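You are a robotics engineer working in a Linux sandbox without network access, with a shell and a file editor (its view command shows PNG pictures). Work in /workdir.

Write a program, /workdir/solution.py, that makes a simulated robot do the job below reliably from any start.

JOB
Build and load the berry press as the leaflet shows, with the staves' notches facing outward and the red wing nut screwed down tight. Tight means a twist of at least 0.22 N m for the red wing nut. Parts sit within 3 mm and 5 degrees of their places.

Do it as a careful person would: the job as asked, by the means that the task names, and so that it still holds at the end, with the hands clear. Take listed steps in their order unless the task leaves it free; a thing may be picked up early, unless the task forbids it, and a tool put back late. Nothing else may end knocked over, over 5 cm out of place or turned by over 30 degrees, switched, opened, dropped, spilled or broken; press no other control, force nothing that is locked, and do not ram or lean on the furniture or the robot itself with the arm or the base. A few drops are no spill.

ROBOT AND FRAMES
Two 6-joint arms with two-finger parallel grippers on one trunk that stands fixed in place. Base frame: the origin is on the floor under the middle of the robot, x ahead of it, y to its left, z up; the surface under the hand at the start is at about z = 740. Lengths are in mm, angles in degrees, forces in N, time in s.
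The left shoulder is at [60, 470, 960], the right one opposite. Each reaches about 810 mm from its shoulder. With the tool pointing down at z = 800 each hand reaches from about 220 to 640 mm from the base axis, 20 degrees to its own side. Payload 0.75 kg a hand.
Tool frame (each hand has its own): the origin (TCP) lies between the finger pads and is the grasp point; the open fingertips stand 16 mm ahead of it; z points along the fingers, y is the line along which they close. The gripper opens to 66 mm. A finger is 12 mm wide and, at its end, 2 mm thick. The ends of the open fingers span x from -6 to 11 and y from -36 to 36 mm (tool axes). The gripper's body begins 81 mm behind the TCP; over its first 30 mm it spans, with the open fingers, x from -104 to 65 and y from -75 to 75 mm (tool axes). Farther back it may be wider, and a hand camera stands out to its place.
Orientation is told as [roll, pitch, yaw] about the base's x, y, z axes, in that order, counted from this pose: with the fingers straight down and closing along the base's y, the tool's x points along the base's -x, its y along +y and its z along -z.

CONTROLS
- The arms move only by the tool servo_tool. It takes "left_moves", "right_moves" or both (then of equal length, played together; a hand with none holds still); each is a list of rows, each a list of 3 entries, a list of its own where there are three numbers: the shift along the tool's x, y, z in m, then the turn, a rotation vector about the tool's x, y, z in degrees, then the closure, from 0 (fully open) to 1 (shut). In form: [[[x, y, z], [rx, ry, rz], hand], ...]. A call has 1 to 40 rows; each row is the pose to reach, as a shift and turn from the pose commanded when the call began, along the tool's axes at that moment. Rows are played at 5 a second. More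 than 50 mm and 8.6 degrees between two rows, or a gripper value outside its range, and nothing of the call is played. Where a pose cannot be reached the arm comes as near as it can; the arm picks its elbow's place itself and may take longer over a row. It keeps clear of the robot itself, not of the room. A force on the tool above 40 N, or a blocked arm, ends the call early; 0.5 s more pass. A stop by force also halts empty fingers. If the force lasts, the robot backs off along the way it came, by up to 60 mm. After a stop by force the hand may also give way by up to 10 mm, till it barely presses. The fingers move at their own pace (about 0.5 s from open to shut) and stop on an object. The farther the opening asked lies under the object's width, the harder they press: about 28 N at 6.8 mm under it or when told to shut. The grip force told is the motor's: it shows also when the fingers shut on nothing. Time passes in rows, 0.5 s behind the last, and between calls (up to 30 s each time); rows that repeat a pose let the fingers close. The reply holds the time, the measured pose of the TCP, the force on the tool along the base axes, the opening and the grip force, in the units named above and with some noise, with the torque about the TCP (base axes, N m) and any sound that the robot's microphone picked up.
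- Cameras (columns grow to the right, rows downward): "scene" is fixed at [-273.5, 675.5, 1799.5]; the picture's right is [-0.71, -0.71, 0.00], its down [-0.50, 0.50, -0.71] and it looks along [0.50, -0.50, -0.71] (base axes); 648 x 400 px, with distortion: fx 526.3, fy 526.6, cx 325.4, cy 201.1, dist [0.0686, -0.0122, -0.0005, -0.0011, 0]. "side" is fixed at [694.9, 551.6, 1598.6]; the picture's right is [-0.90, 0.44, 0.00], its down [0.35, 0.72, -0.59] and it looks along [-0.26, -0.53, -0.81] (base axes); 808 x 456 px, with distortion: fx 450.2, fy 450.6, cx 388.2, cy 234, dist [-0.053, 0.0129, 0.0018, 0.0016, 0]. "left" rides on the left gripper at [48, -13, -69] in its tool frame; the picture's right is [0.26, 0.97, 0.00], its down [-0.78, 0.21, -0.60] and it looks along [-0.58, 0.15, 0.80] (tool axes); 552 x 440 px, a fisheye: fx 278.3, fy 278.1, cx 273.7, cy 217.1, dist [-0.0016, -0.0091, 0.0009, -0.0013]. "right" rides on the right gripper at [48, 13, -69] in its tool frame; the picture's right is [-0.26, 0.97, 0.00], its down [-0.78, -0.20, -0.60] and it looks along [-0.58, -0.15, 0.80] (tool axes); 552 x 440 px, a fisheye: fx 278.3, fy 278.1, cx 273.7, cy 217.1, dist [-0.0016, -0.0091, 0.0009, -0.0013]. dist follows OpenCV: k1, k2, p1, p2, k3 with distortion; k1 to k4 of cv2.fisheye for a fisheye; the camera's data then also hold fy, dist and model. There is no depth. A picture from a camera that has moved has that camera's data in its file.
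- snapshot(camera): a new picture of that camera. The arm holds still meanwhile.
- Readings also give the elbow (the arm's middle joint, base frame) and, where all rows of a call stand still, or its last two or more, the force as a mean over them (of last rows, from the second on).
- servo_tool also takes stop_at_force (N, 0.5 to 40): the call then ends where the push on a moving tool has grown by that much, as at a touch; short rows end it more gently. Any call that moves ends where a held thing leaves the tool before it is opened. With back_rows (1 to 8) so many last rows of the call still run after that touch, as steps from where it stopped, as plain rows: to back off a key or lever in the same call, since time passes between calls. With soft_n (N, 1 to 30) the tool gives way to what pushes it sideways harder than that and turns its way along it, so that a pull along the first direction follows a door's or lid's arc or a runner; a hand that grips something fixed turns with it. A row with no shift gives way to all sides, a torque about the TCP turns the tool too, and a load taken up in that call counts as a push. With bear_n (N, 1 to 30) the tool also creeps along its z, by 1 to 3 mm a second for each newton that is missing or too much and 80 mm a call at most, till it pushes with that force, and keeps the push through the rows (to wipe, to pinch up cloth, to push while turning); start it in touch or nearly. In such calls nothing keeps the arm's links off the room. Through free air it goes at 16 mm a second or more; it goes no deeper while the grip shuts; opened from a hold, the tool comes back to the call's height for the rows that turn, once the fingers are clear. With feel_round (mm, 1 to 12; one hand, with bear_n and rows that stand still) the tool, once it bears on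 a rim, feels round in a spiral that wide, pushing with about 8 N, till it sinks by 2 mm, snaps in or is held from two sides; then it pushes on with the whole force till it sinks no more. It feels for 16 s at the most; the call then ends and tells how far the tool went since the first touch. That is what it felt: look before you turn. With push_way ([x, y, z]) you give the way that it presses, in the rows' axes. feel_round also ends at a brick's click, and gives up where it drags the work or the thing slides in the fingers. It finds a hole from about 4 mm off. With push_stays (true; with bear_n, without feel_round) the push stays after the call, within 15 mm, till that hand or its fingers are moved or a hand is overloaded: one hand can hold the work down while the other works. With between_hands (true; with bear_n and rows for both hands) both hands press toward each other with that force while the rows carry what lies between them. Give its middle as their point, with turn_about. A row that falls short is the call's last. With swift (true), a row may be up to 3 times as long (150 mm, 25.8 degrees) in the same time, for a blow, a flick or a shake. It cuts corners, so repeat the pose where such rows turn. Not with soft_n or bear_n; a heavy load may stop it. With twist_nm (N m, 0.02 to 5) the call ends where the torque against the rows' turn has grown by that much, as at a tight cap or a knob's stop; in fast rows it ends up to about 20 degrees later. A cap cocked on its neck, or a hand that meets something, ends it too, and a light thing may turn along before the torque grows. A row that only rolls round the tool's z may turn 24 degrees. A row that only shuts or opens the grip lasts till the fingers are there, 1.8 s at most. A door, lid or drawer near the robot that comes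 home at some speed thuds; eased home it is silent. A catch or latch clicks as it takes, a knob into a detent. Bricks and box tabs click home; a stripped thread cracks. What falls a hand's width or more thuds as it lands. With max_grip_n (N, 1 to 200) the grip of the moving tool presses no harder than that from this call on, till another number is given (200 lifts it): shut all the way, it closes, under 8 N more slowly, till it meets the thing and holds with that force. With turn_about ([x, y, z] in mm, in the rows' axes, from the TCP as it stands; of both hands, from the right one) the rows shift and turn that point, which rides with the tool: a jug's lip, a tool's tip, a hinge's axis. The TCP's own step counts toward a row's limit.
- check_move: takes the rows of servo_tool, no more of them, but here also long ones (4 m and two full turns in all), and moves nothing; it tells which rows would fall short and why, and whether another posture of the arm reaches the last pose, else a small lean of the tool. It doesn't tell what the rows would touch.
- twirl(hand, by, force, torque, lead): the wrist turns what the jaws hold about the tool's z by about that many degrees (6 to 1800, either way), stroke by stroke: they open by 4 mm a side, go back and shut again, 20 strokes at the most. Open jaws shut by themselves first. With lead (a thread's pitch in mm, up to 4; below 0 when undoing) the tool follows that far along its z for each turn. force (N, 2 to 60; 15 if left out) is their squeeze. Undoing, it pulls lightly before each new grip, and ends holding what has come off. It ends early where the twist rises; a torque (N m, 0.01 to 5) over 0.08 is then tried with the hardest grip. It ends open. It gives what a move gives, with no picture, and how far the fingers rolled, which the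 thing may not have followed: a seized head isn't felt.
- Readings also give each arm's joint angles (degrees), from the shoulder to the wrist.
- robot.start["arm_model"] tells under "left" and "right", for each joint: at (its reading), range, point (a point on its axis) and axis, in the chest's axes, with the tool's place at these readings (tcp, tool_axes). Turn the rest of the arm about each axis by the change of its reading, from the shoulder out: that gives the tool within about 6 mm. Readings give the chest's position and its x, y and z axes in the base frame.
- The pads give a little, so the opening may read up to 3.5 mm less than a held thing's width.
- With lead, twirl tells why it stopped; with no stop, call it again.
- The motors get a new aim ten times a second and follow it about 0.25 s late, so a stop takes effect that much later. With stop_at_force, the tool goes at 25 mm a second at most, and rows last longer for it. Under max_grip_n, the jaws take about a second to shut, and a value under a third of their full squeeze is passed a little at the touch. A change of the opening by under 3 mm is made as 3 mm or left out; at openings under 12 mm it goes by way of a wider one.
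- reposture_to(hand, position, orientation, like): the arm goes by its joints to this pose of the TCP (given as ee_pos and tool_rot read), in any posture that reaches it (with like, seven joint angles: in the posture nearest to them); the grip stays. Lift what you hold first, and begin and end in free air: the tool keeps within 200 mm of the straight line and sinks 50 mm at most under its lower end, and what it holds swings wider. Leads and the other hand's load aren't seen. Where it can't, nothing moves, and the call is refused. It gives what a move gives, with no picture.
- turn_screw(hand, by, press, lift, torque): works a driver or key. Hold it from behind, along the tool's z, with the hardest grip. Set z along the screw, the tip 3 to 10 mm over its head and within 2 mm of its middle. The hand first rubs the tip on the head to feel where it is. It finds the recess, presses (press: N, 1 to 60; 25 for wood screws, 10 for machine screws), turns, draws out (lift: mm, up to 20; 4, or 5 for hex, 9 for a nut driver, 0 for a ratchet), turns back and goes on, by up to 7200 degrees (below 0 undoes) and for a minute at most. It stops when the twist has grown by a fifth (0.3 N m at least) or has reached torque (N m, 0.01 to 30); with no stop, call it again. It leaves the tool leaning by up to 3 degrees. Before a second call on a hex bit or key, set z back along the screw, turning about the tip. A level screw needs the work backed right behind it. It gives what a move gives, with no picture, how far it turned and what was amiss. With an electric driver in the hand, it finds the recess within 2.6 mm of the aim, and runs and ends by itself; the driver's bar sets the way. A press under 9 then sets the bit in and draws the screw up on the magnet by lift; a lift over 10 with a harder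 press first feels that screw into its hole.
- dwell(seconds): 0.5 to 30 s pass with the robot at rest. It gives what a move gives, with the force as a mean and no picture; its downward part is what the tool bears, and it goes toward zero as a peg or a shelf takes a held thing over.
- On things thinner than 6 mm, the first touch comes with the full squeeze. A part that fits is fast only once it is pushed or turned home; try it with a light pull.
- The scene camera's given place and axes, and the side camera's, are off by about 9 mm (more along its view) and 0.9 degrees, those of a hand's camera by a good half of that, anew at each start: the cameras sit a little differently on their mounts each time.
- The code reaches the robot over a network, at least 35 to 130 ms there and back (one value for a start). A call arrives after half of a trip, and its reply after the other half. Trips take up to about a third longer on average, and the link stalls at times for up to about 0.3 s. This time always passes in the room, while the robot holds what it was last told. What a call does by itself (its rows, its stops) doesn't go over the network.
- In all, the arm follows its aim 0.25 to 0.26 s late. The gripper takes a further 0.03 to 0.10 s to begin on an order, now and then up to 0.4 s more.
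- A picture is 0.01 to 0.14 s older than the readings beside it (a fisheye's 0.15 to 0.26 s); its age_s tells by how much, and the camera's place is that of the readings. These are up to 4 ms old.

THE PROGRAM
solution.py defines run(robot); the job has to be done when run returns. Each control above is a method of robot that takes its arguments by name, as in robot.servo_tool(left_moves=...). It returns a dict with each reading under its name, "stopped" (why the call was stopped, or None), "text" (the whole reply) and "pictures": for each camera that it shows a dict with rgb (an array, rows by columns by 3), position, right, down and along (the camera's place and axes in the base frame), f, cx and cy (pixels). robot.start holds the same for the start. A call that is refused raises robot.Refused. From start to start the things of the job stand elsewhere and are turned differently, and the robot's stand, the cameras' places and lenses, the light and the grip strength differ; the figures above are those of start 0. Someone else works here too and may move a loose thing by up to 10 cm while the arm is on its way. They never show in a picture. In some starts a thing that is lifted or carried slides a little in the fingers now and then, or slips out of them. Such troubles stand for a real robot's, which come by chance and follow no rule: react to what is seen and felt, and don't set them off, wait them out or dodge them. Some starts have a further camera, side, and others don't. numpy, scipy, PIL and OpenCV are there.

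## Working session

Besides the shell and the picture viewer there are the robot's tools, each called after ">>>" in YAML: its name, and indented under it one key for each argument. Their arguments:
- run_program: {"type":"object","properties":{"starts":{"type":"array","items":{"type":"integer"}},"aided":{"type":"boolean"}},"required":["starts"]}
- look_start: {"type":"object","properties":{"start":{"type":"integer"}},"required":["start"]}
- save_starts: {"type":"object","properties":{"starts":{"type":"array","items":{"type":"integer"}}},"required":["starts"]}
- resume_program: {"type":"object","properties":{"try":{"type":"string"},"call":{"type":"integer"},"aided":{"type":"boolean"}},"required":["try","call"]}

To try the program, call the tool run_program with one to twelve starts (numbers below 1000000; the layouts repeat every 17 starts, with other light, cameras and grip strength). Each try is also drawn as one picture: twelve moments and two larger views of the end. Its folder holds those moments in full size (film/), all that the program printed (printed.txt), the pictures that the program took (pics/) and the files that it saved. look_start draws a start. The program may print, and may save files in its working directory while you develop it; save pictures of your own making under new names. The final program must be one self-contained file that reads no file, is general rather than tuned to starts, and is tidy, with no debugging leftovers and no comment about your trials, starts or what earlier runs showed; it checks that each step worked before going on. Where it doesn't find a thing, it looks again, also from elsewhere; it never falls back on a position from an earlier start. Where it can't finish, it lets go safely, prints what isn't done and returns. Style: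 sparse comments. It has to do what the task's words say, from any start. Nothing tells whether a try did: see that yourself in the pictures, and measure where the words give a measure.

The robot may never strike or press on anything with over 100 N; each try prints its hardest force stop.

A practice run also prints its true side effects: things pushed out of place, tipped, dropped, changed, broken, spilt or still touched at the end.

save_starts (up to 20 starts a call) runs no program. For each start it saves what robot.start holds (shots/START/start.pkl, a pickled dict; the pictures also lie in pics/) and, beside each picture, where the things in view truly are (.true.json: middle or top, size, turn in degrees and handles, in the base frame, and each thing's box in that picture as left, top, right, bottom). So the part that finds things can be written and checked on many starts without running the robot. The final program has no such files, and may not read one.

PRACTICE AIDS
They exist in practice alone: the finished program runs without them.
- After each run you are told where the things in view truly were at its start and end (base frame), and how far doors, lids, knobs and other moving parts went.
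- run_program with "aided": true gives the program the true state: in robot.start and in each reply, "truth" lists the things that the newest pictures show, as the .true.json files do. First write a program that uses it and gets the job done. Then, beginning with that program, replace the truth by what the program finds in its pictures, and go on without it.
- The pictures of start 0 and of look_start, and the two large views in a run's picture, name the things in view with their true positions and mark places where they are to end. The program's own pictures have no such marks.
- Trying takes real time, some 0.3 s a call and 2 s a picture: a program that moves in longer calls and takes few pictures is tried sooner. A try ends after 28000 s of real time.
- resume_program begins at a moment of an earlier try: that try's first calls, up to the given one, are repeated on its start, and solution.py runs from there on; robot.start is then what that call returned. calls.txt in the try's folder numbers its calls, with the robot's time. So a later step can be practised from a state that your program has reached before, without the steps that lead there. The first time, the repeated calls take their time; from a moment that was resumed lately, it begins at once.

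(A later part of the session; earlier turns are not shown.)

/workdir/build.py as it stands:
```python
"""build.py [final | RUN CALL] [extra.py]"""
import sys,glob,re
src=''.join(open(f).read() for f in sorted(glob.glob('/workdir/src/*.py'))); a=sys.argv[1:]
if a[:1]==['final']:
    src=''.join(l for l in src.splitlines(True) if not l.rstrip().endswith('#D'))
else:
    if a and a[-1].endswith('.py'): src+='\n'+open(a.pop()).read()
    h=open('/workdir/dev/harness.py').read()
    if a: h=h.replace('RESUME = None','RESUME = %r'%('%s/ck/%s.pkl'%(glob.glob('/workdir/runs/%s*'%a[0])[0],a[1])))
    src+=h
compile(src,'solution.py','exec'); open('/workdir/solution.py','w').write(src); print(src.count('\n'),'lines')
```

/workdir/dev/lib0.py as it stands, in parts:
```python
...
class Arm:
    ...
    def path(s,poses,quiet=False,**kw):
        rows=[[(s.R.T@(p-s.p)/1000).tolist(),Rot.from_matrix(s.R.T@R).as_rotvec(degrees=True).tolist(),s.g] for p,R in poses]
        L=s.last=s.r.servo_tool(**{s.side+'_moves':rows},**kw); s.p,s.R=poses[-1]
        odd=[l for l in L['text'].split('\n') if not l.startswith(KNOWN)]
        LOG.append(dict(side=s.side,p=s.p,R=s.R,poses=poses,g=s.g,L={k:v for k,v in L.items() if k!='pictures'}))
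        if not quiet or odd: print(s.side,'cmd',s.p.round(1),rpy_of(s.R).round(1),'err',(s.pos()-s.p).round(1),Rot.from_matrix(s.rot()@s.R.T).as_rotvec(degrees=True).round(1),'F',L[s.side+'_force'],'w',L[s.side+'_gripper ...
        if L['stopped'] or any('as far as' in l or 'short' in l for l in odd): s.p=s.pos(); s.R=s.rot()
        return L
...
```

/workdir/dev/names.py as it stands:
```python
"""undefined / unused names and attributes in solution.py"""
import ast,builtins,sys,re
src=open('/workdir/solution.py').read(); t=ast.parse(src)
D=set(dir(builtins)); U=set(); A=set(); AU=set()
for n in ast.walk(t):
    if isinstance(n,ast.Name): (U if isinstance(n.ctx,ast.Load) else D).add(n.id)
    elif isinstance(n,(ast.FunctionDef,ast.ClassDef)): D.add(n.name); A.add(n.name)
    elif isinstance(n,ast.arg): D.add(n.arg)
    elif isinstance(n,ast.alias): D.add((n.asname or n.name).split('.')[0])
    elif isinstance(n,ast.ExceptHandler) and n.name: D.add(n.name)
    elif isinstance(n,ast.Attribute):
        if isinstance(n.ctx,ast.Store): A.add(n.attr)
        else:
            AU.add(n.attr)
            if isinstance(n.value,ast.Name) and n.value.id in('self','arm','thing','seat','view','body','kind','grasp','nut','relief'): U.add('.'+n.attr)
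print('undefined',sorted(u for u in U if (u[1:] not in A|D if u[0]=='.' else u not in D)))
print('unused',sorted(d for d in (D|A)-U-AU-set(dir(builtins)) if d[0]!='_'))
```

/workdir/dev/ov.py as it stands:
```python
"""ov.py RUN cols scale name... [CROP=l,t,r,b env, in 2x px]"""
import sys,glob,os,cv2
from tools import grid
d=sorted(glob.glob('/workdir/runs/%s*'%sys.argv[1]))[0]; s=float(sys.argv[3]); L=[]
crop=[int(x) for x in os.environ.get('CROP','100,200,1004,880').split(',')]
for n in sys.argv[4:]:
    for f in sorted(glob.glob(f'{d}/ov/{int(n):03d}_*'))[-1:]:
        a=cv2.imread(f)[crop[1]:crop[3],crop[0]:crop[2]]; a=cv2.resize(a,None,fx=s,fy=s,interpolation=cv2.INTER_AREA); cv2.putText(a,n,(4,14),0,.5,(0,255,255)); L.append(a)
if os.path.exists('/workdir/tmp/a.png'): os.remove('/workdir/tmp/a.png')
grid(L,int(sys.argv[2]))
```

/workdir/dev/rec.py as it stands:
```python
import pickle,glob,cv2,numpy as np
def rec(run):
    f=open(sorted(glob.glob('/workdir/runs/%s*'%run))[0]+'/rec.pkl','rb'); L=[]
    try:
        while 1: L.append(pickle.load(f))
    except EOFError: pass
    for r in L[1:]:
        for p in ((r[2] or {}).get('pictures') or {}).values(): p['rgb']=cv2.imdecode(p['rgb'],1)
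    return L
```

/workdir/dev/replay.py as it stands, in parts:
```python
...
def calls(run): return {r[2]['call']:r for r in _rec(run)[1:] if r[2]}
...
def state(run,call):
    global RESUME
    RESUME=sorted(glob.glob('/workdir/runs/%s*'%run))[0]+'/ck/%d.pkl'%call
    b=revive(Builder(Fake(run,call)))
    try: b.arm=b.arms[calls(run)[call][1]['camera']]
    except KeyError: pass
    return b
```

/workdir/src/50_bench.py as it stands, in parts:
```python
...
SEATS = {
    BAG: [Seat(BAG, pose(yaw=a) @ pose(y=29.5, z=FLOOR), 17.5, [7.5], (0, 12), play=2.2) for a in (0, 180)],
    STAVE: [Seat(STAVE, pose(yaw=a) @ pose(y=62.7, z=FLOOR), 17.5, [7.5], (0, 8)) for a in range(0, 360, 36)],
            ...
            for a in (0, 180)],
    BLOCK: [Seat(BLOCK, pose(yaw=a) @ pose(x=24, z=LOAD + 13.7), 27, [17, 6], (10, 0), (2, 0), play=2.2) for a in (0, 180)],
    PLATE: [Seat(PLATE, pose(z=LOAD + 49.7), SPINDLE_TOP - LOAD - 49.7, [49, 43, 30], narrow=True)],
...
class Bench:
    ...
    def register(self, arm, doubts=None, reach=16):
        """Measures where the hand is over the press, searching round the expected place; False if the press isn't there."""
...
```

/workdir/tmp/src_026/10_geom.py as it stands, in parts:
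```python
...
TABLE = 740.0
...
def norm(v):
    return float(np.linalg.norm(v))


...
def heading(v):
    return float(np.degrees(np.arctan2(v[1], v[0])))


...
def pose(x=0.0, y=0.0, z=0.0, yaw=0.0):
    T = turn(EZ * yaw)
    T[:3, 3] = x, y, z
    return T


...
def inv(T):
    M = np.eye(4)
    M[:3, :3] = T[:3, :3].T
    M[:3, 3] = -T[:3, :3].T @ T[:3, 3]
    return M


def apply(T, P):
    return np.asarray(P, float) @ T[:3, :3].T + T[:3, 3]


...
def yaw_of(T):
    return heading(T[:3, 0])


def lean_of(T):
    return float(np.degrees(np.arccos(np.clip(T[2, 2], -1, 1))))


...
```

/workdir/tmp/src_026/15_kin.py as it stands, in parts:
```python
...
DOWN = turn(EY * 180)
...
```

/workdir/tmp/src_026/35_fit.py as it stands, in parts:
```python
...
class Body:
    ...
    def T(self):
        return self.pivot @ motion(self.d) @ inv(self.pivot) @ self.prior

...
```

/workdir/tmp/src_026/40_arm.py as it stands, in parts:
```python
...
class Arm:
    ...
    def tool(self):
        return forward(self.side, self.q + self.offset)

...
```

View /workdir/tmp/a.png

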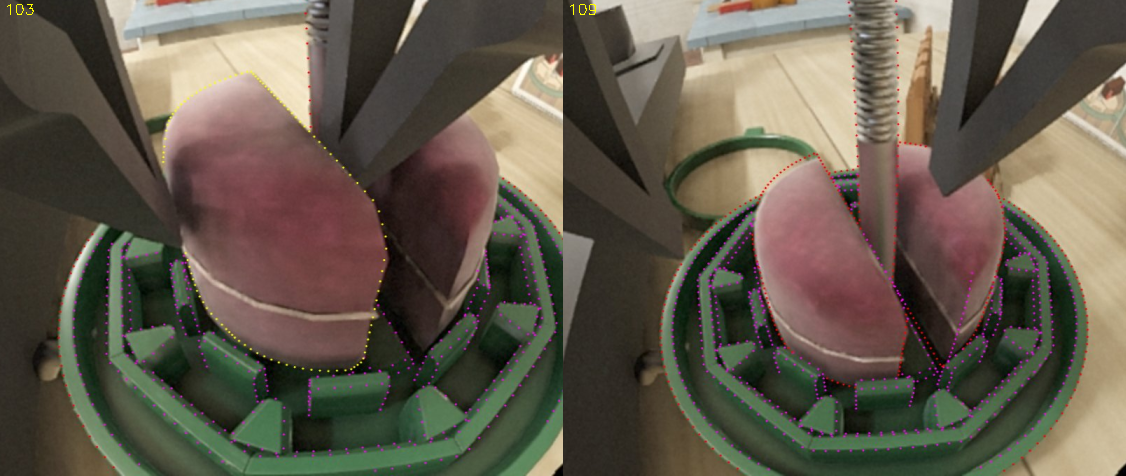

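```bash
cd /workdir/dev && cat > ht.py <<'E'
"""ht.py RUN word : true vs estimated pose of the held part, in the tool's heading frame, at each snapshot"""
from replay import *
import sys,replay
replay.log=lambda *a:None
word=sys.argv[2]
for d in sorted(glob.glob('/workdir/runs/%s*'%sys.argv[1])):
    run=os.path.basename(d); C=calls(run); snaps=[c for c,r in C.items() if r[0]=='snapshot']; B=None
    for c,nx in zip(snaps,snaps[1:]):
        tr=C[c][2]['truth']; tr=tr.get('things',tr) if isinstance(tr,dict) else tr
        base=[x for x in tr if x['name']=='press base']
        if not os.path.exists(d+'/ck/%d.pkl'%c): continue
        if not any(word in x['name'] for x in tr) or c>int(sys.argv[3]): continue
        b=state(run,c); arm=b.arm
        if not (arm.held and word in arm.held.kind.name) or not base: continue
        b.register(arm,{},6)
        S=[x['centre'] for x in tr if 'stave' in x['name']]
        B=pose(*base[0]['centre'][:2],TABLE,yaw_of(b.base))@pose(y=8.4)
        est=apply(inv(b.base)@arm.tool@arm.grip,arm.held.kind.middle)
        x=min([x for x in tr if word in x['name']],key=lambda x:norm(apply(inv(B),x['centre'])-est))
        tru=apply(inv(B),x['centre']); T=inv(b.base)@arm.tool
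        H=pose(yaw=heading(-T[:3,0] if lean_of(T@DOWN)<5 else T[:3,2]))
        print(run[-2:],c,arm.side[0],'lean %2.0f'%lean_of(T@DOWN),'true-est (fwd,left,up)',(tru-est)@H[:3,:3],'tilt',x['tilt'],'est %.1f'%lean_of(arm.tool@arm.grip),'h %.0f'%(est[2]-arm.held.kind.middle[2]-50))
    calls.cache_clear()
E
python3 ht.py 026 bag 140 2>&1 | grep -v "^grip\|^aim"
```

```text
48 71 r lean 34 true-est (fwd,left,up) [1.1 0.3 3.4] tilt 2 est 1.4 h 27
48 80 r lean 35 true-est (fwd,left,up) [1.3 0.1 3.5] tilt 1 est 0.5 h 22
48 82 r lean 35 true-est (fwd,left,up) [-0.7  0.4  2.6] tilt 1 est 1.7 h 8
48 102 r lean 34 true-est (fwd,left,up) [-0.2  0.5  3.5] tilt 1 est 2.1 h 29
48 105 r lean 36 true-est (fwd,left,up) [-0.7  0.4  4. ] tilt 1 est 0.5 h 23
48 107 r lean 36 true-est (fwd,left,up) [-0.4  0.7  3.9] tilt 1 est 0.8 h 7
48 109 r lean 36 true-est (fwd,left,up) [-0.5  0.7  3.5] tilt 2 est 0.4 h 7
49 66 r lean 34 true-est (fwd,left,up) [-0.2  0.4  4.1] tilt 0 est 0.6 h 28
49 71 r lean 34 true-est (fwd,left,up) [-0.4  1.1  4.3] tilt 0 est 0.1 h 18
49 75 r lean 35 true-est (fwd,left,up) [-1.6 -0.4  3.2] tilt 0 est 0.7 h 8
49 77 r lean 35 true-est (fwd,left,up) [-0.2  1.   3.3] tilt 0 est 0.3 h 7
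49 94 r lean 35 true-est (fwd,left,up) [-1.7  0.6  2.7] tilt 1 est 1.1 h 32
49 98 r lean 33 true-est (fwd,left,up) [-1.7  0.1  2.4] tilt 2 est 0.4 h 21
49 100 r lean 33 true-est (fwd,left,up) [-2.3  0.7  2.3] tilt 2 est 0.6 h 7
49 118 l lean 13 true-est (fwd,left,up) [0.2 0.2 2.4] tilt 1 est 3.8 h 2
49 122 l lean  9 true-est (fwd,left,up) [0.7 0.2 2.6] tilt 3 est 0.4 h 1
50 68 r lean 23 true-est (fwd,left,up) [-0.2 -0.6  2.9] tilt 1 est 0.3 h 30
50 74 r lean 24 true-est (fwd,left,up) [ 0.3 -1.1  2.7] tilt 0 est 0.6 h 25
50 79 r lean 24 true-est (fwd,left,up) [ 0.4 -1.3  2.4] tilt 0 est 0.6 h 6
50 95 r lean 24 true-est (fwd,left,up) [-0.9 -0.3  2.9] tilt 0 est 1.1 h 32
50 98 r lean 23 true-est (fwd,left,up) [-0.9  0.   3.7] tilt 1 est 0.0 h 21
50 103 r lean 22 true-est (fwd,left,up) [-1.1 -0.2  2.8] tilt 1 est 0.2 h 8
51 69 r lean 23 true-est (fwd,left,up) [-1.1 -1.7  2.5] tilt 2 est 0.3 h 32
51 74 r lean 23 true-est (fwd,left,up) [-0.5 -1.5  2.3] tilt 2 est 0.2 h 20
51 76 r lean 23 true-est (fwd,left,up) [-1.2 -0.7  2.2] tilt 2 est 0.4 h 8
51 91 r lean 35 true-est (fwd,left,up) [-3.9  0.1  3.3] tilt 1 est 0.1 h 31
51 95 r lean 35 true-est (fwd,left,up) [-3.8 -0.   3.5] tilt 0 est 0.5 h 21
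51 97 r lean 36 true-est (fwd,left,up) [-3.8  0.1  4.1] tilt 0 est 0.8 h 7
51 116 l lean 13 true-est (fwd,left,up) [-0.6  0.5  2.5] tilt 1 est 3.1 h 2
51 119 l lean 10 true-est (fwd,left,up) [-0.   0.1  3.4] tilt 2 est 0.2 h 2
52 91 r lean 40 true-est (fwd,left,up) [ 1.  -0.7  4.6] tilt 1 est 2.0 h 29
52 94 r lean 39 true-est (fwd,left,up) [ 0.7 -0.8  4.2] tilt 2 est 0.2 h 20
52 101 r lean 39 true-est (fwd,left,up) [ 2.3 -0.1  5.7] tilt 2 est 0.2 h 5
52 119 r lean 35 true-est (fwd,left,up) [-2.   0.3  3.2] tilt 1 est 0.5 h 29
52 122 r lean 35 true-est (fwd,left,up) [-2.   0.2  3.6] tilt 1 est 0.1 h 22
52 124 r lean 34 true-est (fwd,left,up) [-2.3 -0.3  3.4] tilt 1 est 0.1 h 7
53 64 l lean 23 true-est (fwd,left,up) [ 1.1 -0.3  3.2] tilt 0 est 1.7 h 32
53 67 l lean 22 true-est (fwd,left,up) [1.3 0.  3.4] tilt 2 est 0.5 h 21
53 70 l lean 21 true-est (fwd,left,up) [ 1.2 -0.4  3.8] tilt 2 est 0.7 h 8
53 85 l lean 34 true-est (fwd,left,up) [-0.3 -1.5  2.5] tilt 0 est 2.9 h 32
53 88 l lean 37 true-est (fwd,left,up) [-1.1 -1.1  3.3] tilt 3 est 1.0 h 21
53 92 l lean 37 true-est (fwd,left,up) [-0.1 -1.1  2.7] tilt 3 est 1.1 h 9
```

```bash
cd /workdir && sed -i 's/(0, 12), play=2.2) for a in (0, 180)\],/(0, 12), play=1.9) for a in (0, 180)],/; s/(2, 0), play=2.2)/(2, 0), play=2.0)/' src/50_bench.py && grep -n "play=" src/50_bench.py && python3 build.py && python3 dev/names.py
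```

```text
12:    def __init__(self, kind, at, depth, stages, aside=(0, 0), mouth=(0, 0), narrow=False, fall=0.0, play=None):
29:    BAG: [Seat(BAG, pose(yaw=a) @ pose(y=29.5, z=FLOOR), 17.5, [7.5], (0, 12), play=1.9) for a in (0, 180)],
31:    HOOP: [Seat(HOOP, pose(z=FLOOR + 77.6), 18, [], fall=10.5, play=1.7)],
32:    BOARD: [Seat(BOARD, pose(yaw=a) @ pose(y=27.5, z=LOAD), 33, [29, 24, 18], (0, 12), (0, -1.6), narrow=True, play=2.2)
34:    BLOCK: [Seat(BLOCK, pose(yaw=a) @ pose(x=24, z=LOAD + 13.7), 27, [17, 6], (10, 0), (2, 0), play=2.0) for a in (0, 180)],
2108 lines
undefined ['.__dict__', '.passed']
unused ['EX', 'camera_pose', 'persistent_id', 'persistent_load', 'reducer_override']
```

>>> run_program:
  starts: [54,55,56,57,58,59]
  aided: true

```text
start 54: the program ran to its end; ended at 1352 s after 838 calls; force stops 2, the hardest at 40 N; side effects: none; picture: runs/027_start54/film.png
truly, at the start (base frame, mm): press base middle [378.0, -57.0, 848.0], turned -89.0 degrees; oak stave middle [531.0, 282.0, 795.0], turned -90.0 degrees; oak stave middle [531.0, 238.0, 795.0], turned -90.0 degrees; oak stave middle [531.0, 194.0, 795.0], turned -90.0 degrees; oak stave middle [531.0, 150.0, 795.0], turned -90.0 degrees; oak stave middle [531.0, 106.0, 795.0], turned -90.0 degrees; oak stave middle [591.0, 282.0, 795.0], turned -90.0 degrees; oak stave middle [591.0, 238.0, 795.0], turned -90.0 degrees; oak stave middle [591.0, 194.0, 795.0], turned -90.0 degrees; oak stave middle [591.0, 150.0, 795.0], turned -90.0 degrees; oak stave middle [591.0, 106.0, 795.0], turned -90.0 degrees; green hoop middle [372.0, 237.0, 748.0], turned -99.0 degrees; pulp bag middle [423.0, -265.0, 775.0], turned -85.0 degrees; half board middle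 [264.0, -538.0, 760.0], turned 87.0 degrees; press block middle [590.0, -11.0, 758.0], turned 23.0 degrees; pulp bag middle [353.0, -271.0, 775.0], turned 95.0 degrees
truly, at the end (base frame, mm): press base middle [299.0, 44.0, 848.0], turned -88.0 degrees; oak stave middle [328.0, -15.0, 837.0], turned 20.0 degrees; oak stave middle [359.0, 9.0, 837.0], turned 55.0 degrees; oak stave middle [290.0, -16.0, 837.0], turned -16.0 degrees; oak stave middle [258.0, 5.0, 837.0], turned -52.0 degrees; oak stave middle [244.0, 42.0, 837.0], turned -88.0 degrees; oak stave middle [370.0, 46.0, 837.0], turned 92.0 degrees; oak stave middle [357.0, 82.0, 837.0], turned 128.0 degrees; oak stave middle [325.0, 105.0, 837.0], turned 164.0 degrees; oak stave middle [255.0, 79.0, 837.0], turned -124.0 degrees; oak stave middle [286.0, 104.0, 837.0], turned -160.0 degrees; green hoop middle [307.0, 45.0, 875.0], turned -88.0 degrees; pulp bag middle [278.0, 43.0, 821.0], turned 92.0 degrees; half board middle [281.0, 42.0, 872.0], turned 92.0 degrees; press block middle [307.0, 68.0, 884.0], turned 91.0 degrees; pulp bag middle [336.0, 45.0, 821.0], turned -88.0 degrees

start 55: the program ran to its end; ended at 1418 s after 871 calls; force stops 0; side effects: none; picture: runs/027_start55/film.png
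truly, at the start (base frame, mm): press base middle [475.0, 123.0, 848.0], turned -82.0 degrees; oak stave middle [488.0, 487.0, 795.0], turned -75.0 degrees; oak stave middle [499.0, 445.0, 795.0], turned -75.0 degrees; oak stave middle [511.0, 402.0, 795.0], turned -75.0 degrees; oak stave middle [522.0, 360.0, 795.0], turned -75.0 degrees; oak stave middle [533.0, 317.0, 795.0], turned -75.0 degrees; oak stave middle [546.0, 503.0, 795.0], turned -75.0 degrees; oak stave middle [557.0, 460.0, 795.0], turned -75.0 degrees; oak stave middle [568.0, 418.0, 795.0], turned -75.0 degrees; oak stave middle [580.0, 375.0, 795.0], turned -75.0 degrees; oak stave middle [591.0, 333.0, 795.0], turned -75.0 degrees; green hoop middle [347.0, 362.0, 748.0], turned -93.0 degrees; pulp bag middle [401.0, -84.0, 775.0], turned -80.0 degrees; half board middle [383.0, -263.0, 760.0], turned 153.0 degrees; press block middle [551.0, -87.0, 758.0], turned 150.0 degrees; pulp bag middle [332.0, -97.0, 775.0], turned 100.0 degrees
truly, at the end (base frame, mm): press base middle [429.0, 158.0, 848.0], turned -82.0 degrees; oak stave middle [484.0, 202.0, 837.0], turned 134.0 degrees; oak stave middle [410.0, 214.0, 838.0], turned -155.0 degrees; oak stave middle [375.0, 150.0, 837.0], turned -82.0 degrees; oak stave middle [426.0, 97.0, 837.0], turned -10.0 degrees; oak stave middle [493.0, 129.0, 837.0], turned 61.0 degrees; oak stave middle [500.0, 167.0, 837.0], turned 98.0 degrees; oak stave middle [449.0, 220.0, 837.0], turned 170.0 degrees; oak stave middle [382.0, 188.0, 837.0], turned -118.0 degrees; oak stave middle [392.0, 115.0, 837.0], turned -46.0 degrees; oak stave middle [465.0, 102.0, 837.0], turned 26.0 degrees; green hoop middle [436.0, 160.0, 875.0], turned -81.0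 degrees; pulp bag middle [466.0, 164.0, 821.0], turned -83.0 degrees; half board middle [466.0, 161.0, 872.0], turned -83.0 degrees; press block middle [441.0, 133.0, 884.0], turned 96.0 degrees; pulp bag middle [408.0, 156.0, 821.0], turned 98.0 degrees

start 56: the program ran to its end; ended at 1423 s after 912 calls; force stops 0; side effects: none; picture: runs/027_start56/film.png
truly, at the start (base frame, mm): press base middle [369.0, 162.0, 848.0], turned -94.0 degrees; oak stave middle [454.0, 512.0, 795.0], turned -86.0 degrees; oak stave middle [457.0, 468.0, 795.0], turned -86.0 degrees; oak stave middle [460.0, 424.0, 795.0], turned -86.0 degrees; oak stave middle [463.0, 380.0, 795.0], turned -86.0 degrees; oak stave middle [467.0, 336.0, 795.0], turned -86.0 degrees; oak stave middle [514.0, 516.0, 795.0], turned -86.0 degrees; oak stave middle [517.0, 472.0, 795.0], turned -86.0 degrees; oak stave middle [520.0, 429.0, 795.0], turned -86.0 degrees; oak stave middle [523.0, 385.0, 795.0], turned -86.0 degrees; oak stave middle [527.0, 341.0, 795.0], turned -86.0 degrees; green hoop middle [336.0, 388.0, 748.0], turned 88.0 degrees; pulp bag middle [349.0, -34.0, 775.0], turned -85.0 degrees; half board middle [244.0, -195.0, 760.0], turned -78.0 degrees; press block middle [508.0, -83.0, 758.0], turned 112.0 degrees; pulp bag middle [279.0, -39.0, 775.0], turned 95.0 degrees
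truly, at the end (base frame, mm): press base middle [369.0, 162.0, 848.0], turned -94.0 degrees; oak stave middle [440.0, 156.0, 837.0], turned 85.0 degrees; oak stave middle [362.0, 222.0, 837.0], turned -165.0 degrees; oak stave middle [314.0, 165.0, 837.0], turned -94.0 degrees; oak stave middle [353.0, 103.0, 837.0], turned -21.0 degrees; oak stave middle [425.0, 121.0, 837.0], turned 50.0 degrees; oak stave middle [430.0, 195.0, 837.0], turned 122.0 degrees; oak stave middle [401.0, 219.0, 837.0], turned 158.0 degrees; oak stave middle [328.0, 201.0, 837.0], turned -130.0 degrees; oak stave middle [324.0, 128.0, 837.0], turned -58.0 degrees; oak stave middle [392.0, 100.0, 837.0], turned 14.0 degrees; green hoop middle [377.0, 161.0, 875.0], turned 86.0 degrees; pulp bag middle [409.0, 159.0, 821.0], turned -92.0 degrees; half board middle [349.0, 164.0, 872.0], turned 85.0 degrees; press block middle [380.0, 186.0, 884.0], turned -94.0 degrees; pulp bag middle [347.0, 163.0, 821.0], turned 87.0 degrees

start 57: the program ran to its end; ended at 1531 s after 955 calls; force stops 0; side effects: none; picture: runs/027_start57/film.png
truly, at the start (base frame, mm): press base middle [411.0, 52.0, 848.0], turned -108.0 degrees; oak stave middle [501.0, 445.0, 795.0], turned -94.0 degrees; oak stave middle [498.0, 401.0, 795.0], turned -94.0 degrees; oak stave middle [496.0, 358.0, 795.0], turned -94.0 degrees; oak stave middle [493.0, 314.0, 795.0], turned -94.0 degrees; oak stave middle [490.0, 270.0, 795.0], turned -94.0 degrees; oak stave middle [561.0, 442.0, 795.0], turned -94.0 degrees; oak stave middle [558.0, 398.0, 795.0], turned -94.0 degrees; oak stave middle [555.0, 354.0, 795.0], turned -94.0 degrees; oak stave middle [553.0, 310.0, 795.0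], turned -94.0 degrees; oak stave middle [550.0, 266.0, 795.0], turned -94.0 degrees; green hoop middle [351.0, 320.0, 748.0], turned -107.0 degrees; pulp bag middle [337.0, -167.0, 775.0], turned -87.0 degrees; half board middle [494.0, -262.0, 760.0], turned -176.0 degrees; press block middle [496.0, -126.0, 758.0], turned -130.0 degrees; pulp bag middle [267.0, -171.0, 775.0], turned 93.0 degrees
truly, at the end (base frame, mm): press base middle [361.0, 98.0, 848.0], turned -107.0 degrees; oak stave middle [429.0, 115.0, 837.0], turned 109.0 degrees; oak stave middle [331.0, 146.0, 837.0], turned -143.0 degrees; oak stave middle [310.0, 75.0, 837.0], turned -71.0 degrees; oak stave middle [370.0, 33.0, 837.0], turned 1.0 degrees; oak stave middle [406.0, 45.0, 837.0], turned 36.0 degrees; oak stave middle [406.0, 147.0, 838.0], turned 145.0 degrees; oak stave middle [369.0, 157.0, 838.0], turned 179.0 degrees; oak stave middle [309.0, 113.0, 837.0], turned -107.0 degrees; oak stave middle [333.0, 44.0, 837.0], turned -35.0 degrees; oak stave middle [429.0, 77.0, 837.0], turned 73.0 degrees; green hoop middle [369.0, 97.0, 875.0], turned -107.0 degrees; pulp bag middle [340.0, 106.0, 821.0], turned 72.0 degrees; half board middle [395.0, 88.0, 872.0], turned -107.0 degrees; press block middle [363.0, 74.0, 884.0], turned -107.0 degrees; pulp bag middle [397.0, 87.0, 821.0], turned -105.0 degrees

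start 58: the program ran to its end; ended at 1434 s after 839 calls; force stops 0; side effects: none; picture: runs/027_start58/film.png
truly, at the start (base frame, mm): press base middle [329.0, -51.0, 848.0], turned -78.0 degrees; oak stave middle [448.0, 342.0, 795.0], turned -92.0 degrees; oak stave middle [446.0, 298.0, 795.0], turned -92.0 degrees; oak stave middle [445.0, 254.0, 795.0], turned -92.0 degrees; oak stave middle [443.0, 210.0, 795.0], turned -92.0 degrees; oak stave middle [441.0, 166.0, 795.0], turned -92.0 degrees; oak stave middle [508.0, 339.0, 795.0], turned -92.0 degrees; oak stave middle [506.0, 295.0, 795.0], turned -92.0 degrees; oak stave middle [505.0, 251.0, 795.0], turned -92.0 degrees; oak stave middle [503.0, 207.0, 795.0], turned -92.0 degrees; oak stave middle [501.0, 163.0, 795.0], turned -92.0 degrees; green hoop middle [252.0, 192.0, 748.0], turned -77.0 degrees; pulp bag middle [294.0, -299.0, 775.0], turned -107.0 degrees; half board middle [421.0, -509.0, 760.0], turned -7.0 degrees; press block middle [531.0, -9.0, 758.0], turned 172.0 degrees; pulp bag middle [227.0, -279.0, 775.0], turned 73.0 degrees
truly, at the end (base frame, mm): press base middle [291.0, 39.0, 848.0], turned -79.0 degrees; oak stave middle [343.0, 87.0, 837.0], turned 137.0 degrees; oak stave middle [269.0, 96.0, 837.0], turned -151.0 degrees; oak stave middle [238.0, 30.0, 837.0], turned -79.0 degrees; oak stave middle [292.0, -21.0, 837.0], turned -7.0 degrees; oak stave middle [330.0, -14.0, 837.0], turned 29.0 degrees; oak stave middle [362.0, 52.0, 837.0], turned 101.0 degrees; oak stave middle [308.0, 103.0, 837.0], turned 172.0 degrees; oak stave middle [243.0, 68.0, 837.0], turned -115.0 degrees; oak stave middle [257.0, -5.0, 837.0],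 turned -43.0 degrees; oak stave middle [357.0, 14.0, 837.0], turned 66.0 degrees; green hoop middle [300.0, 41.0, 875.0], turned 100.0 degrees; pulp bag middle [329.0, 45.0, 821.0], turned -80.0 degrees; half board middle [327.0, 46.0, 872.0], turned -79.0 degrees; press block middle [295.0, 63.0, 884.0], turned 101.0 degrees; pulp bag middle [271.0, 35.0, 821.0], turned 101.0 degrees

start 59: the program ran to its end; ended at 1325 s after 823 calls; force stops 1, the hardest at 40 N; side effects: none; picture: runs/027_start59/film.png
truly, at the start (base frame, mm): press base middle [456.0, 134.0, 848.0], turned -88.0 degrees; oak stave middle [557.0, 459.0, 795.0], turned -95.0 degrees; oak stave middle [554.0, 415.0, 795.0], turned -95.0 degrees; oak stave middle [550.0, 371.0, 795.0], turned -95.0 degrees; oak stave middle [547.0, 327.0, 795.0], turned -95.0 degrees; oak stave middle [543.0, 284.0, 795.0], turned -95.0 degrees; oak stave middle [617.0, 454.0, 795.0], turned -95.0 degrees; oak stave middle [614.0, 410.0, 795.0], turned -95.0 degrees; oak stave middle [610.0, 366.0, 795.0], turned -95.0 degrees; oak stave middle [607.0, 323.0, 795.0], turned -95.0 degrees; oak stave middle [603.0, 279.0, 795.0], turned -95.0 degrees; green hoop middle [415.0, 388.0, 748.0], turned -87.0 degrees; pulp bag middle [421.0, -117.0, 775.0], turned -87.0 degrees; half board middle [359.0, -314.0, 760.0], turned -92.0 degrees; press block middle [594.0, -76.0, 758.0], turned 89.0 degrees; pulp bag middle [351.0, -121.0, 775.0], turned 93.0 degrees
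truly, at the end (base frame, mm): press base middle [432.0, 153.0, 848.0], turned -87.0 degrees; oak stave middle [504.0, 156.0, 837.0], turned 93.0 degrees; oak stave middle [490.0, 193.0, 837.0], turned 128.0 degrees; oak stave middle [424.0, 93.0, 837.0], turned -15.0 degrees; oak stave middle [463.0, 94.0, 837.0], turned 20.0 degrees; oak stave middle [494.0, 119.0, 837.0], turned 57.0 degrees; oak stave middle [458.0, 214.0, 837.0], turned 165.0 degrees; oak stave middle [392.0, 113.0, 837.0], turned -51.0 degrees; oak stave middle [378.0, 151.0, 837.0], turned -87.0 degrees; oak stave middle [419.0, 212.0, 837.0], turned -160.0 degrees; oak stave middle [388.0, 187.0, 837.0], turned -125.0 degrees; green hoop middle [440.0, 153.0, 875.0], turned -87.0 degrees; pulp bag middle [470.0, 156.0, 821.0], turned -87.0 degrees; half board middle [469.0, 153.0, 872.0], turned -87.0 degrees; press block middle [442.0, 128.0, 884.0], turned -87.0 degrees; pulp bag middle [411.0, 153.0, 821.0], turned 93.0 degrees
```

```bash
cd /workdir; python3 dev/dg.py 027; python3 dev/st.py 027_start54 027_start55 027_start56 027_start57 027_start58 027_start59; ls runs/027_start54; cat runs/027_start54/printed.txt | head
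```

```text
start54 strokes 13 :STOP(force)@62 :STOP(force)@64 bag:amiss@121 stave:tries26(0.40)@359 stave:snag@362 stave:tries26(0.40)@365 hoop:amiss@393 block:amiss@607 :real1858@838 
start55 strokes 14 board:LOST-board@346 block:amiss@505 block:amiss@532 block:amiss@599 :real1781@871 
start56 strokes 13 bag:amiss@71 bag:amiss@119 bag:amiss@119 bag:amiss@141 bag:amiss@169 bag:amiss@189 board:LOST-board@481 board:amiss@544 block:amiss@669 :real1837@912 
start57 strokes 13 bag:amiss@182 bag:amiss@182 bag:amiss@211 bag:amiss@236 bag:amiss@259 bag:amiss@259 bag:amiss@285 board:snag@621 :real2168@955 
start58 strokes 13 bag:amiss@179 bag:amiss@212 stave:snag@380 :real1934@839 
start59 strokes 14 :STOP(force)@52 bag:amiss@81 hoop:amiss@359 :real1568@823 
54 376  0.1    1.2   -0.1   -0.4   -0.5   -0.2    0.1    0.7    1.2    1.0   hoop None
54 414  0.1   -0.2   -0.1   -0.4    0.5    0.7    0.1    0.7    1.2    1.0   hoop [ -0.7  -0.4 135. ]
54 547  0.1   -0.2   -0.1   -0.4    0.5    0.7    0.1    0.7    0.4    1.0   hoop [ -0.7  -0.4 135. ]
55 324  0.8    0.6    0.5    0.7   -0.8   -0.5   -0.3    0.3    0.6    0.5   hoop None
55 343  0.8    0.6/1  0.5    0.7   -0.8   -0.5/2 -0.3    0.3    0.6    0.5   hoop [ -1.   -1.2 135. ]
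55 460  0.8    0.6    0.5    0.7   -0.8   -0.5/1 -0.3    0.3    0.6    0.5   hoop [ -1.   -1.2 135. ]
56 399  0.4   -0.2    0.2    0.6   -0.5   -0.2    0.6    0.8    0.3    1.5   hoop None
56 419  0.4   -0.2    0.2    0.6   -0.5   -1.4/1  0.6    0.8    0.3    1.5   hoop [ -0.5  -1.4 135. ]
56 591  0.4   -0.2    0.2   -0.3   -0.5   -0.2    0.6    0.8    0.3    0.6   hoop [  0.4  -0.3 135. ]
57 496  0.9   -0.1    0.1    0.3    0.7   -0.2   -0.9    0.1   -0.2    1.0   hoop None
57 516  0.9   -0.1    0.1    0.3   -0.2   -2.2/4 -0.9    0.1   -0.2    1.0   hoop [  0.5   0.1 135. ]
57 676 -1.1/1 -0.1/1  0.1    0.3    1.5/1 -0.2/1  0.5/1  0.1   -0.2    0.2/1 hoop [ -2.3  -0.7 135. ]
58 451 -0.0   -0.0    1.3    1.1    0.2    0.4   -0.1   -0.4   -0.5    0.3   hoop None
58 472 -0.0    0.9    1.3    0.4    0.2    0.4   -0.1   -1.3/2 -0.5    0.3   hoop [  0.4  -1.3 135. ]
58 573 -0.9/1  0.9    1.1    0.4    0.2    0.4   -0.1   -0.5   -0.5    0.3   hoop [ -1.4   0.  135. ]
59 341  0.9    1.0    1.0    0.1    0.4   -0.4   -0.5   -0.3    0.4   -0.1   hoop None
59 375  0.9    1.0    1.0    0.8    0.4   -0.4   -0.5   -0.2    1.1   -0.1   hoop [  0.4  -0.4 135. ]
59 486  0.9    1.0    1.0    0.8    0.4   -0.4   -0.5   -0.2    0.4   -0.1   hoop [  0.4  -0.4 135. ]
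calls.txt
ck
film
film.png
log.txt
ov
pics
printed.txt
rec.pkl
solution.py
```

```bash
cd /workdir && for s in 56 57 58; do W=130 ./lg 027_start$s | awk '/plan pulp/{n++} n>0 && /plan stave/{exit} n>0' | grep "move\|seated\|mate\|fine" | sed 's/pulp bag score//; s/tilt 0 base.*//'; done
```

```text
[40 56] move left 188 lean 12 [355.9 -27.6 744] [411.3 161.6 790] True
[71 125] seated  0.84 [-1.3 1.7 0 0 -1.3] AMISS TRUE [-0.5 1.1 1.4] yaw -1.4 
[71 125] move left 190 lean 24 [413 162.8 790] [411.3 161.6 790] True
[90 148] seated  0.65 [0.3 -0.8 0 0 -2.1] TRUE [1.7 -1.7 1.4] yaw -4.4 
[90 148] move left 169 lean 24 [286.1 -32.8 744] [352.4 165.3 790] True
[119 189] seated  0.49 [1.4 1.7 0 0 0.3] AMISS TRUE [1.5 2 1.4] yaw -0.4 
[119 189] mate  0.58 [2.3 -0.4 0 0 -4.4] AMISS TRUE [1.7 -1.7 1.4] yaw -4.4 
[119 189] move left 212 lean 24 [410.7 159.3 790] [411.3 161.6 790] True
[141 218] mate  0.64 [1.5 1.8 0 0 1.6] AMISS TRUE [1.5 2 1.4] yaw -0.4 
[141 218] seated  0.65 [0.8 0.4 0 0 -2.1] TRUE [3.6 -0.6 1.4] yaw -4.4 
[141 218] move left 188 lean 12 [350.7 166.9 790] [352.4 165.3 790] True
[169 253] seated  0.83 [-0.2 -0.5 0 0 0.6] TRUE [-0.3 -0.1 1.4] yaw -0.4 
[169 253] mate  0.66 [2.4 0.5 0 0 -3.9] AMISS TRUE [3.6 -0.6 1.4] yaw -4.4 
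[169 253] move left 102 lean 24 [411.6 159.1 790] [411.3 161.6 790] True
[189 280] mate  0.55 [-1.8 0.7 0 0 0.9] AMISS TRUE [-0.3 -0.1 1.4] yaw -0.4 
[189 280] seated  0.64 [0.5 0.4 0 0 0.7] TRUE [0.6 0.2 1.4] yaw -0.4 
[189 280] move left 102 lean 24 [351.6 163.5 790] [352.4 165.3 790] True
[192 288] fine after all pulp bag [0.9 -0.3 -0.1 0.5 0.8] TRUE [-0.3 -0.1 1.4] yaw -0.4 
[101 223] move right 47 lean 24 [275.9 -182.5 744] [404.3 83.7 790] True
[136 277] seated  0.76 [0.4 1.4 0 0 2.2] TRUE [0.2 1 1.4] yaw 2.6 
[136 277] move right 94 lean 35 [345.6 -176.4 744] [348.1 101.6 790] True
[182 336] mate  0.70 [-2.2 3 0 0 1.7] AMISS TRUE [0.2 1 1.4] yaw 2.6 
[182 336] seated  0.57 [1.3 0 0 0 -5] AMISS TRUE [2.8 -0.3 1.4] yaw -5.4 
[182 336] move right 135 lean 24 [407.9 85 790] [404.3 83.7 790] True
[211 371] seated  0.70 [-0.6 0.1 0 0 2.2] TRUE [-0.4 -0.3 1.4] yaw 2.6 
[211 371] mate  0.77 [2.6 0.1 0 0 -6.2] AMISS TRUE [2.8 -0.3 1.4] yaw -5.4 
[211 371] move left 102 lean 24 [348.8 104.1 790] [348.1 101.6 790] True
[236 406] mate  0.67 [-1.4 0.5 0 0 3.1] TRUE [-0.4 -0.3 1.4] yaw 2.6 
[236 406] seated  0.64 [0.2 2.2 0 0 -0.4] AMISS TRUE [0 2 1.4] yaw -0.4 
[236 406] move left 190 lean 24 [346.1 102.5 790] [348.1 101.6 790] True
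[259 431] mate  0.72 [-1.3 0.5 0 0 3.5] AMISS TRUE [-0.4 -0.3 1.4] yaw 2.6 
[259 431] seated  0.54 [1.3 2.2 0 0 -0.5] AMISS TRUE [0 2 1.4] yaw -0.4 
[259 431] move left 102 lean 24 [405.2 84.9 790] [404.3 83.7 790] True
[262 439] fine after all pulp bag [-1.6 0.4 0.3 0.5 2.4] TRUE [-0.4 -0.3 1.4] yaw 2.6 
[262 439] move left 102 lean 24 [346.4 103.5 790] [348.1 101.6 790] True
[285 470] mate  0.69 [-1.7 0.6 0 0 3.1] TRUE [-0.4 -0.3 1.4] yaw 2.6 
[285 470] seated  0.61 [1.3 2 0 0 -0.4] AMISS TRUE [1.3 1.3 1.4] yaw -0.4 
[120 254] move right 47 lean 24 [294.7 -300.5 744] [333.3 43.5 790] True
[144 297] seated  0.81 [1.5 0.5 0 0 0] TRUE [0.9 0.6 1.4] yaw 0.7 
[144 297] move right 23 lean 12 [227.8 -280.1 744] [247 -120 740] False
[158 323] move left 169 lean 24 [247 -120 740] [275.3 33 790] True
[179 359] seated  0.58 [2.5 1.4 0 0 -1.1] AMISS TRUE [2.9 0.7 1.4] yaw -0.3 
[179 359] mate  0.52 [1.5 0.5 0 0 0] TRUE [0.9 0.6 1.4] yaw 0.7 
[179 359] move left 188 lean 12 [273.5 35.2 790] [275.3 33 790] True
[212 399] seated  0.71 [-2.2 -2.7 0 0 -2.2] AMISS TRUE [-1.9 -3.5 1.4] yaw -2.3 
[212 399] mate  0.65 [1.5 1.1 0 0 0.2] TRUE [0.9 0.6 1.4] yaw 0.7 
[212 399] move left 210 lean 12 [278.3 31.4 790] [275.3 33 790] True
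[238 429] seated  0.81 [-0.8 -0.9 0 0 -0.1] TRUE [-0.4 -0.7 1.4] yaw 0.7 
[238 429] mate  0.74 [1.4 1.2 0 0 0.2] TRUE [0.9 0.6 1.4] yaw 0.7 
```

```bash
cd /workdir/dev && CROP=250,250,950,850 python3 ov.py 027_start56 2 0.85 119 141 169 189
```

```text
(no output)
```

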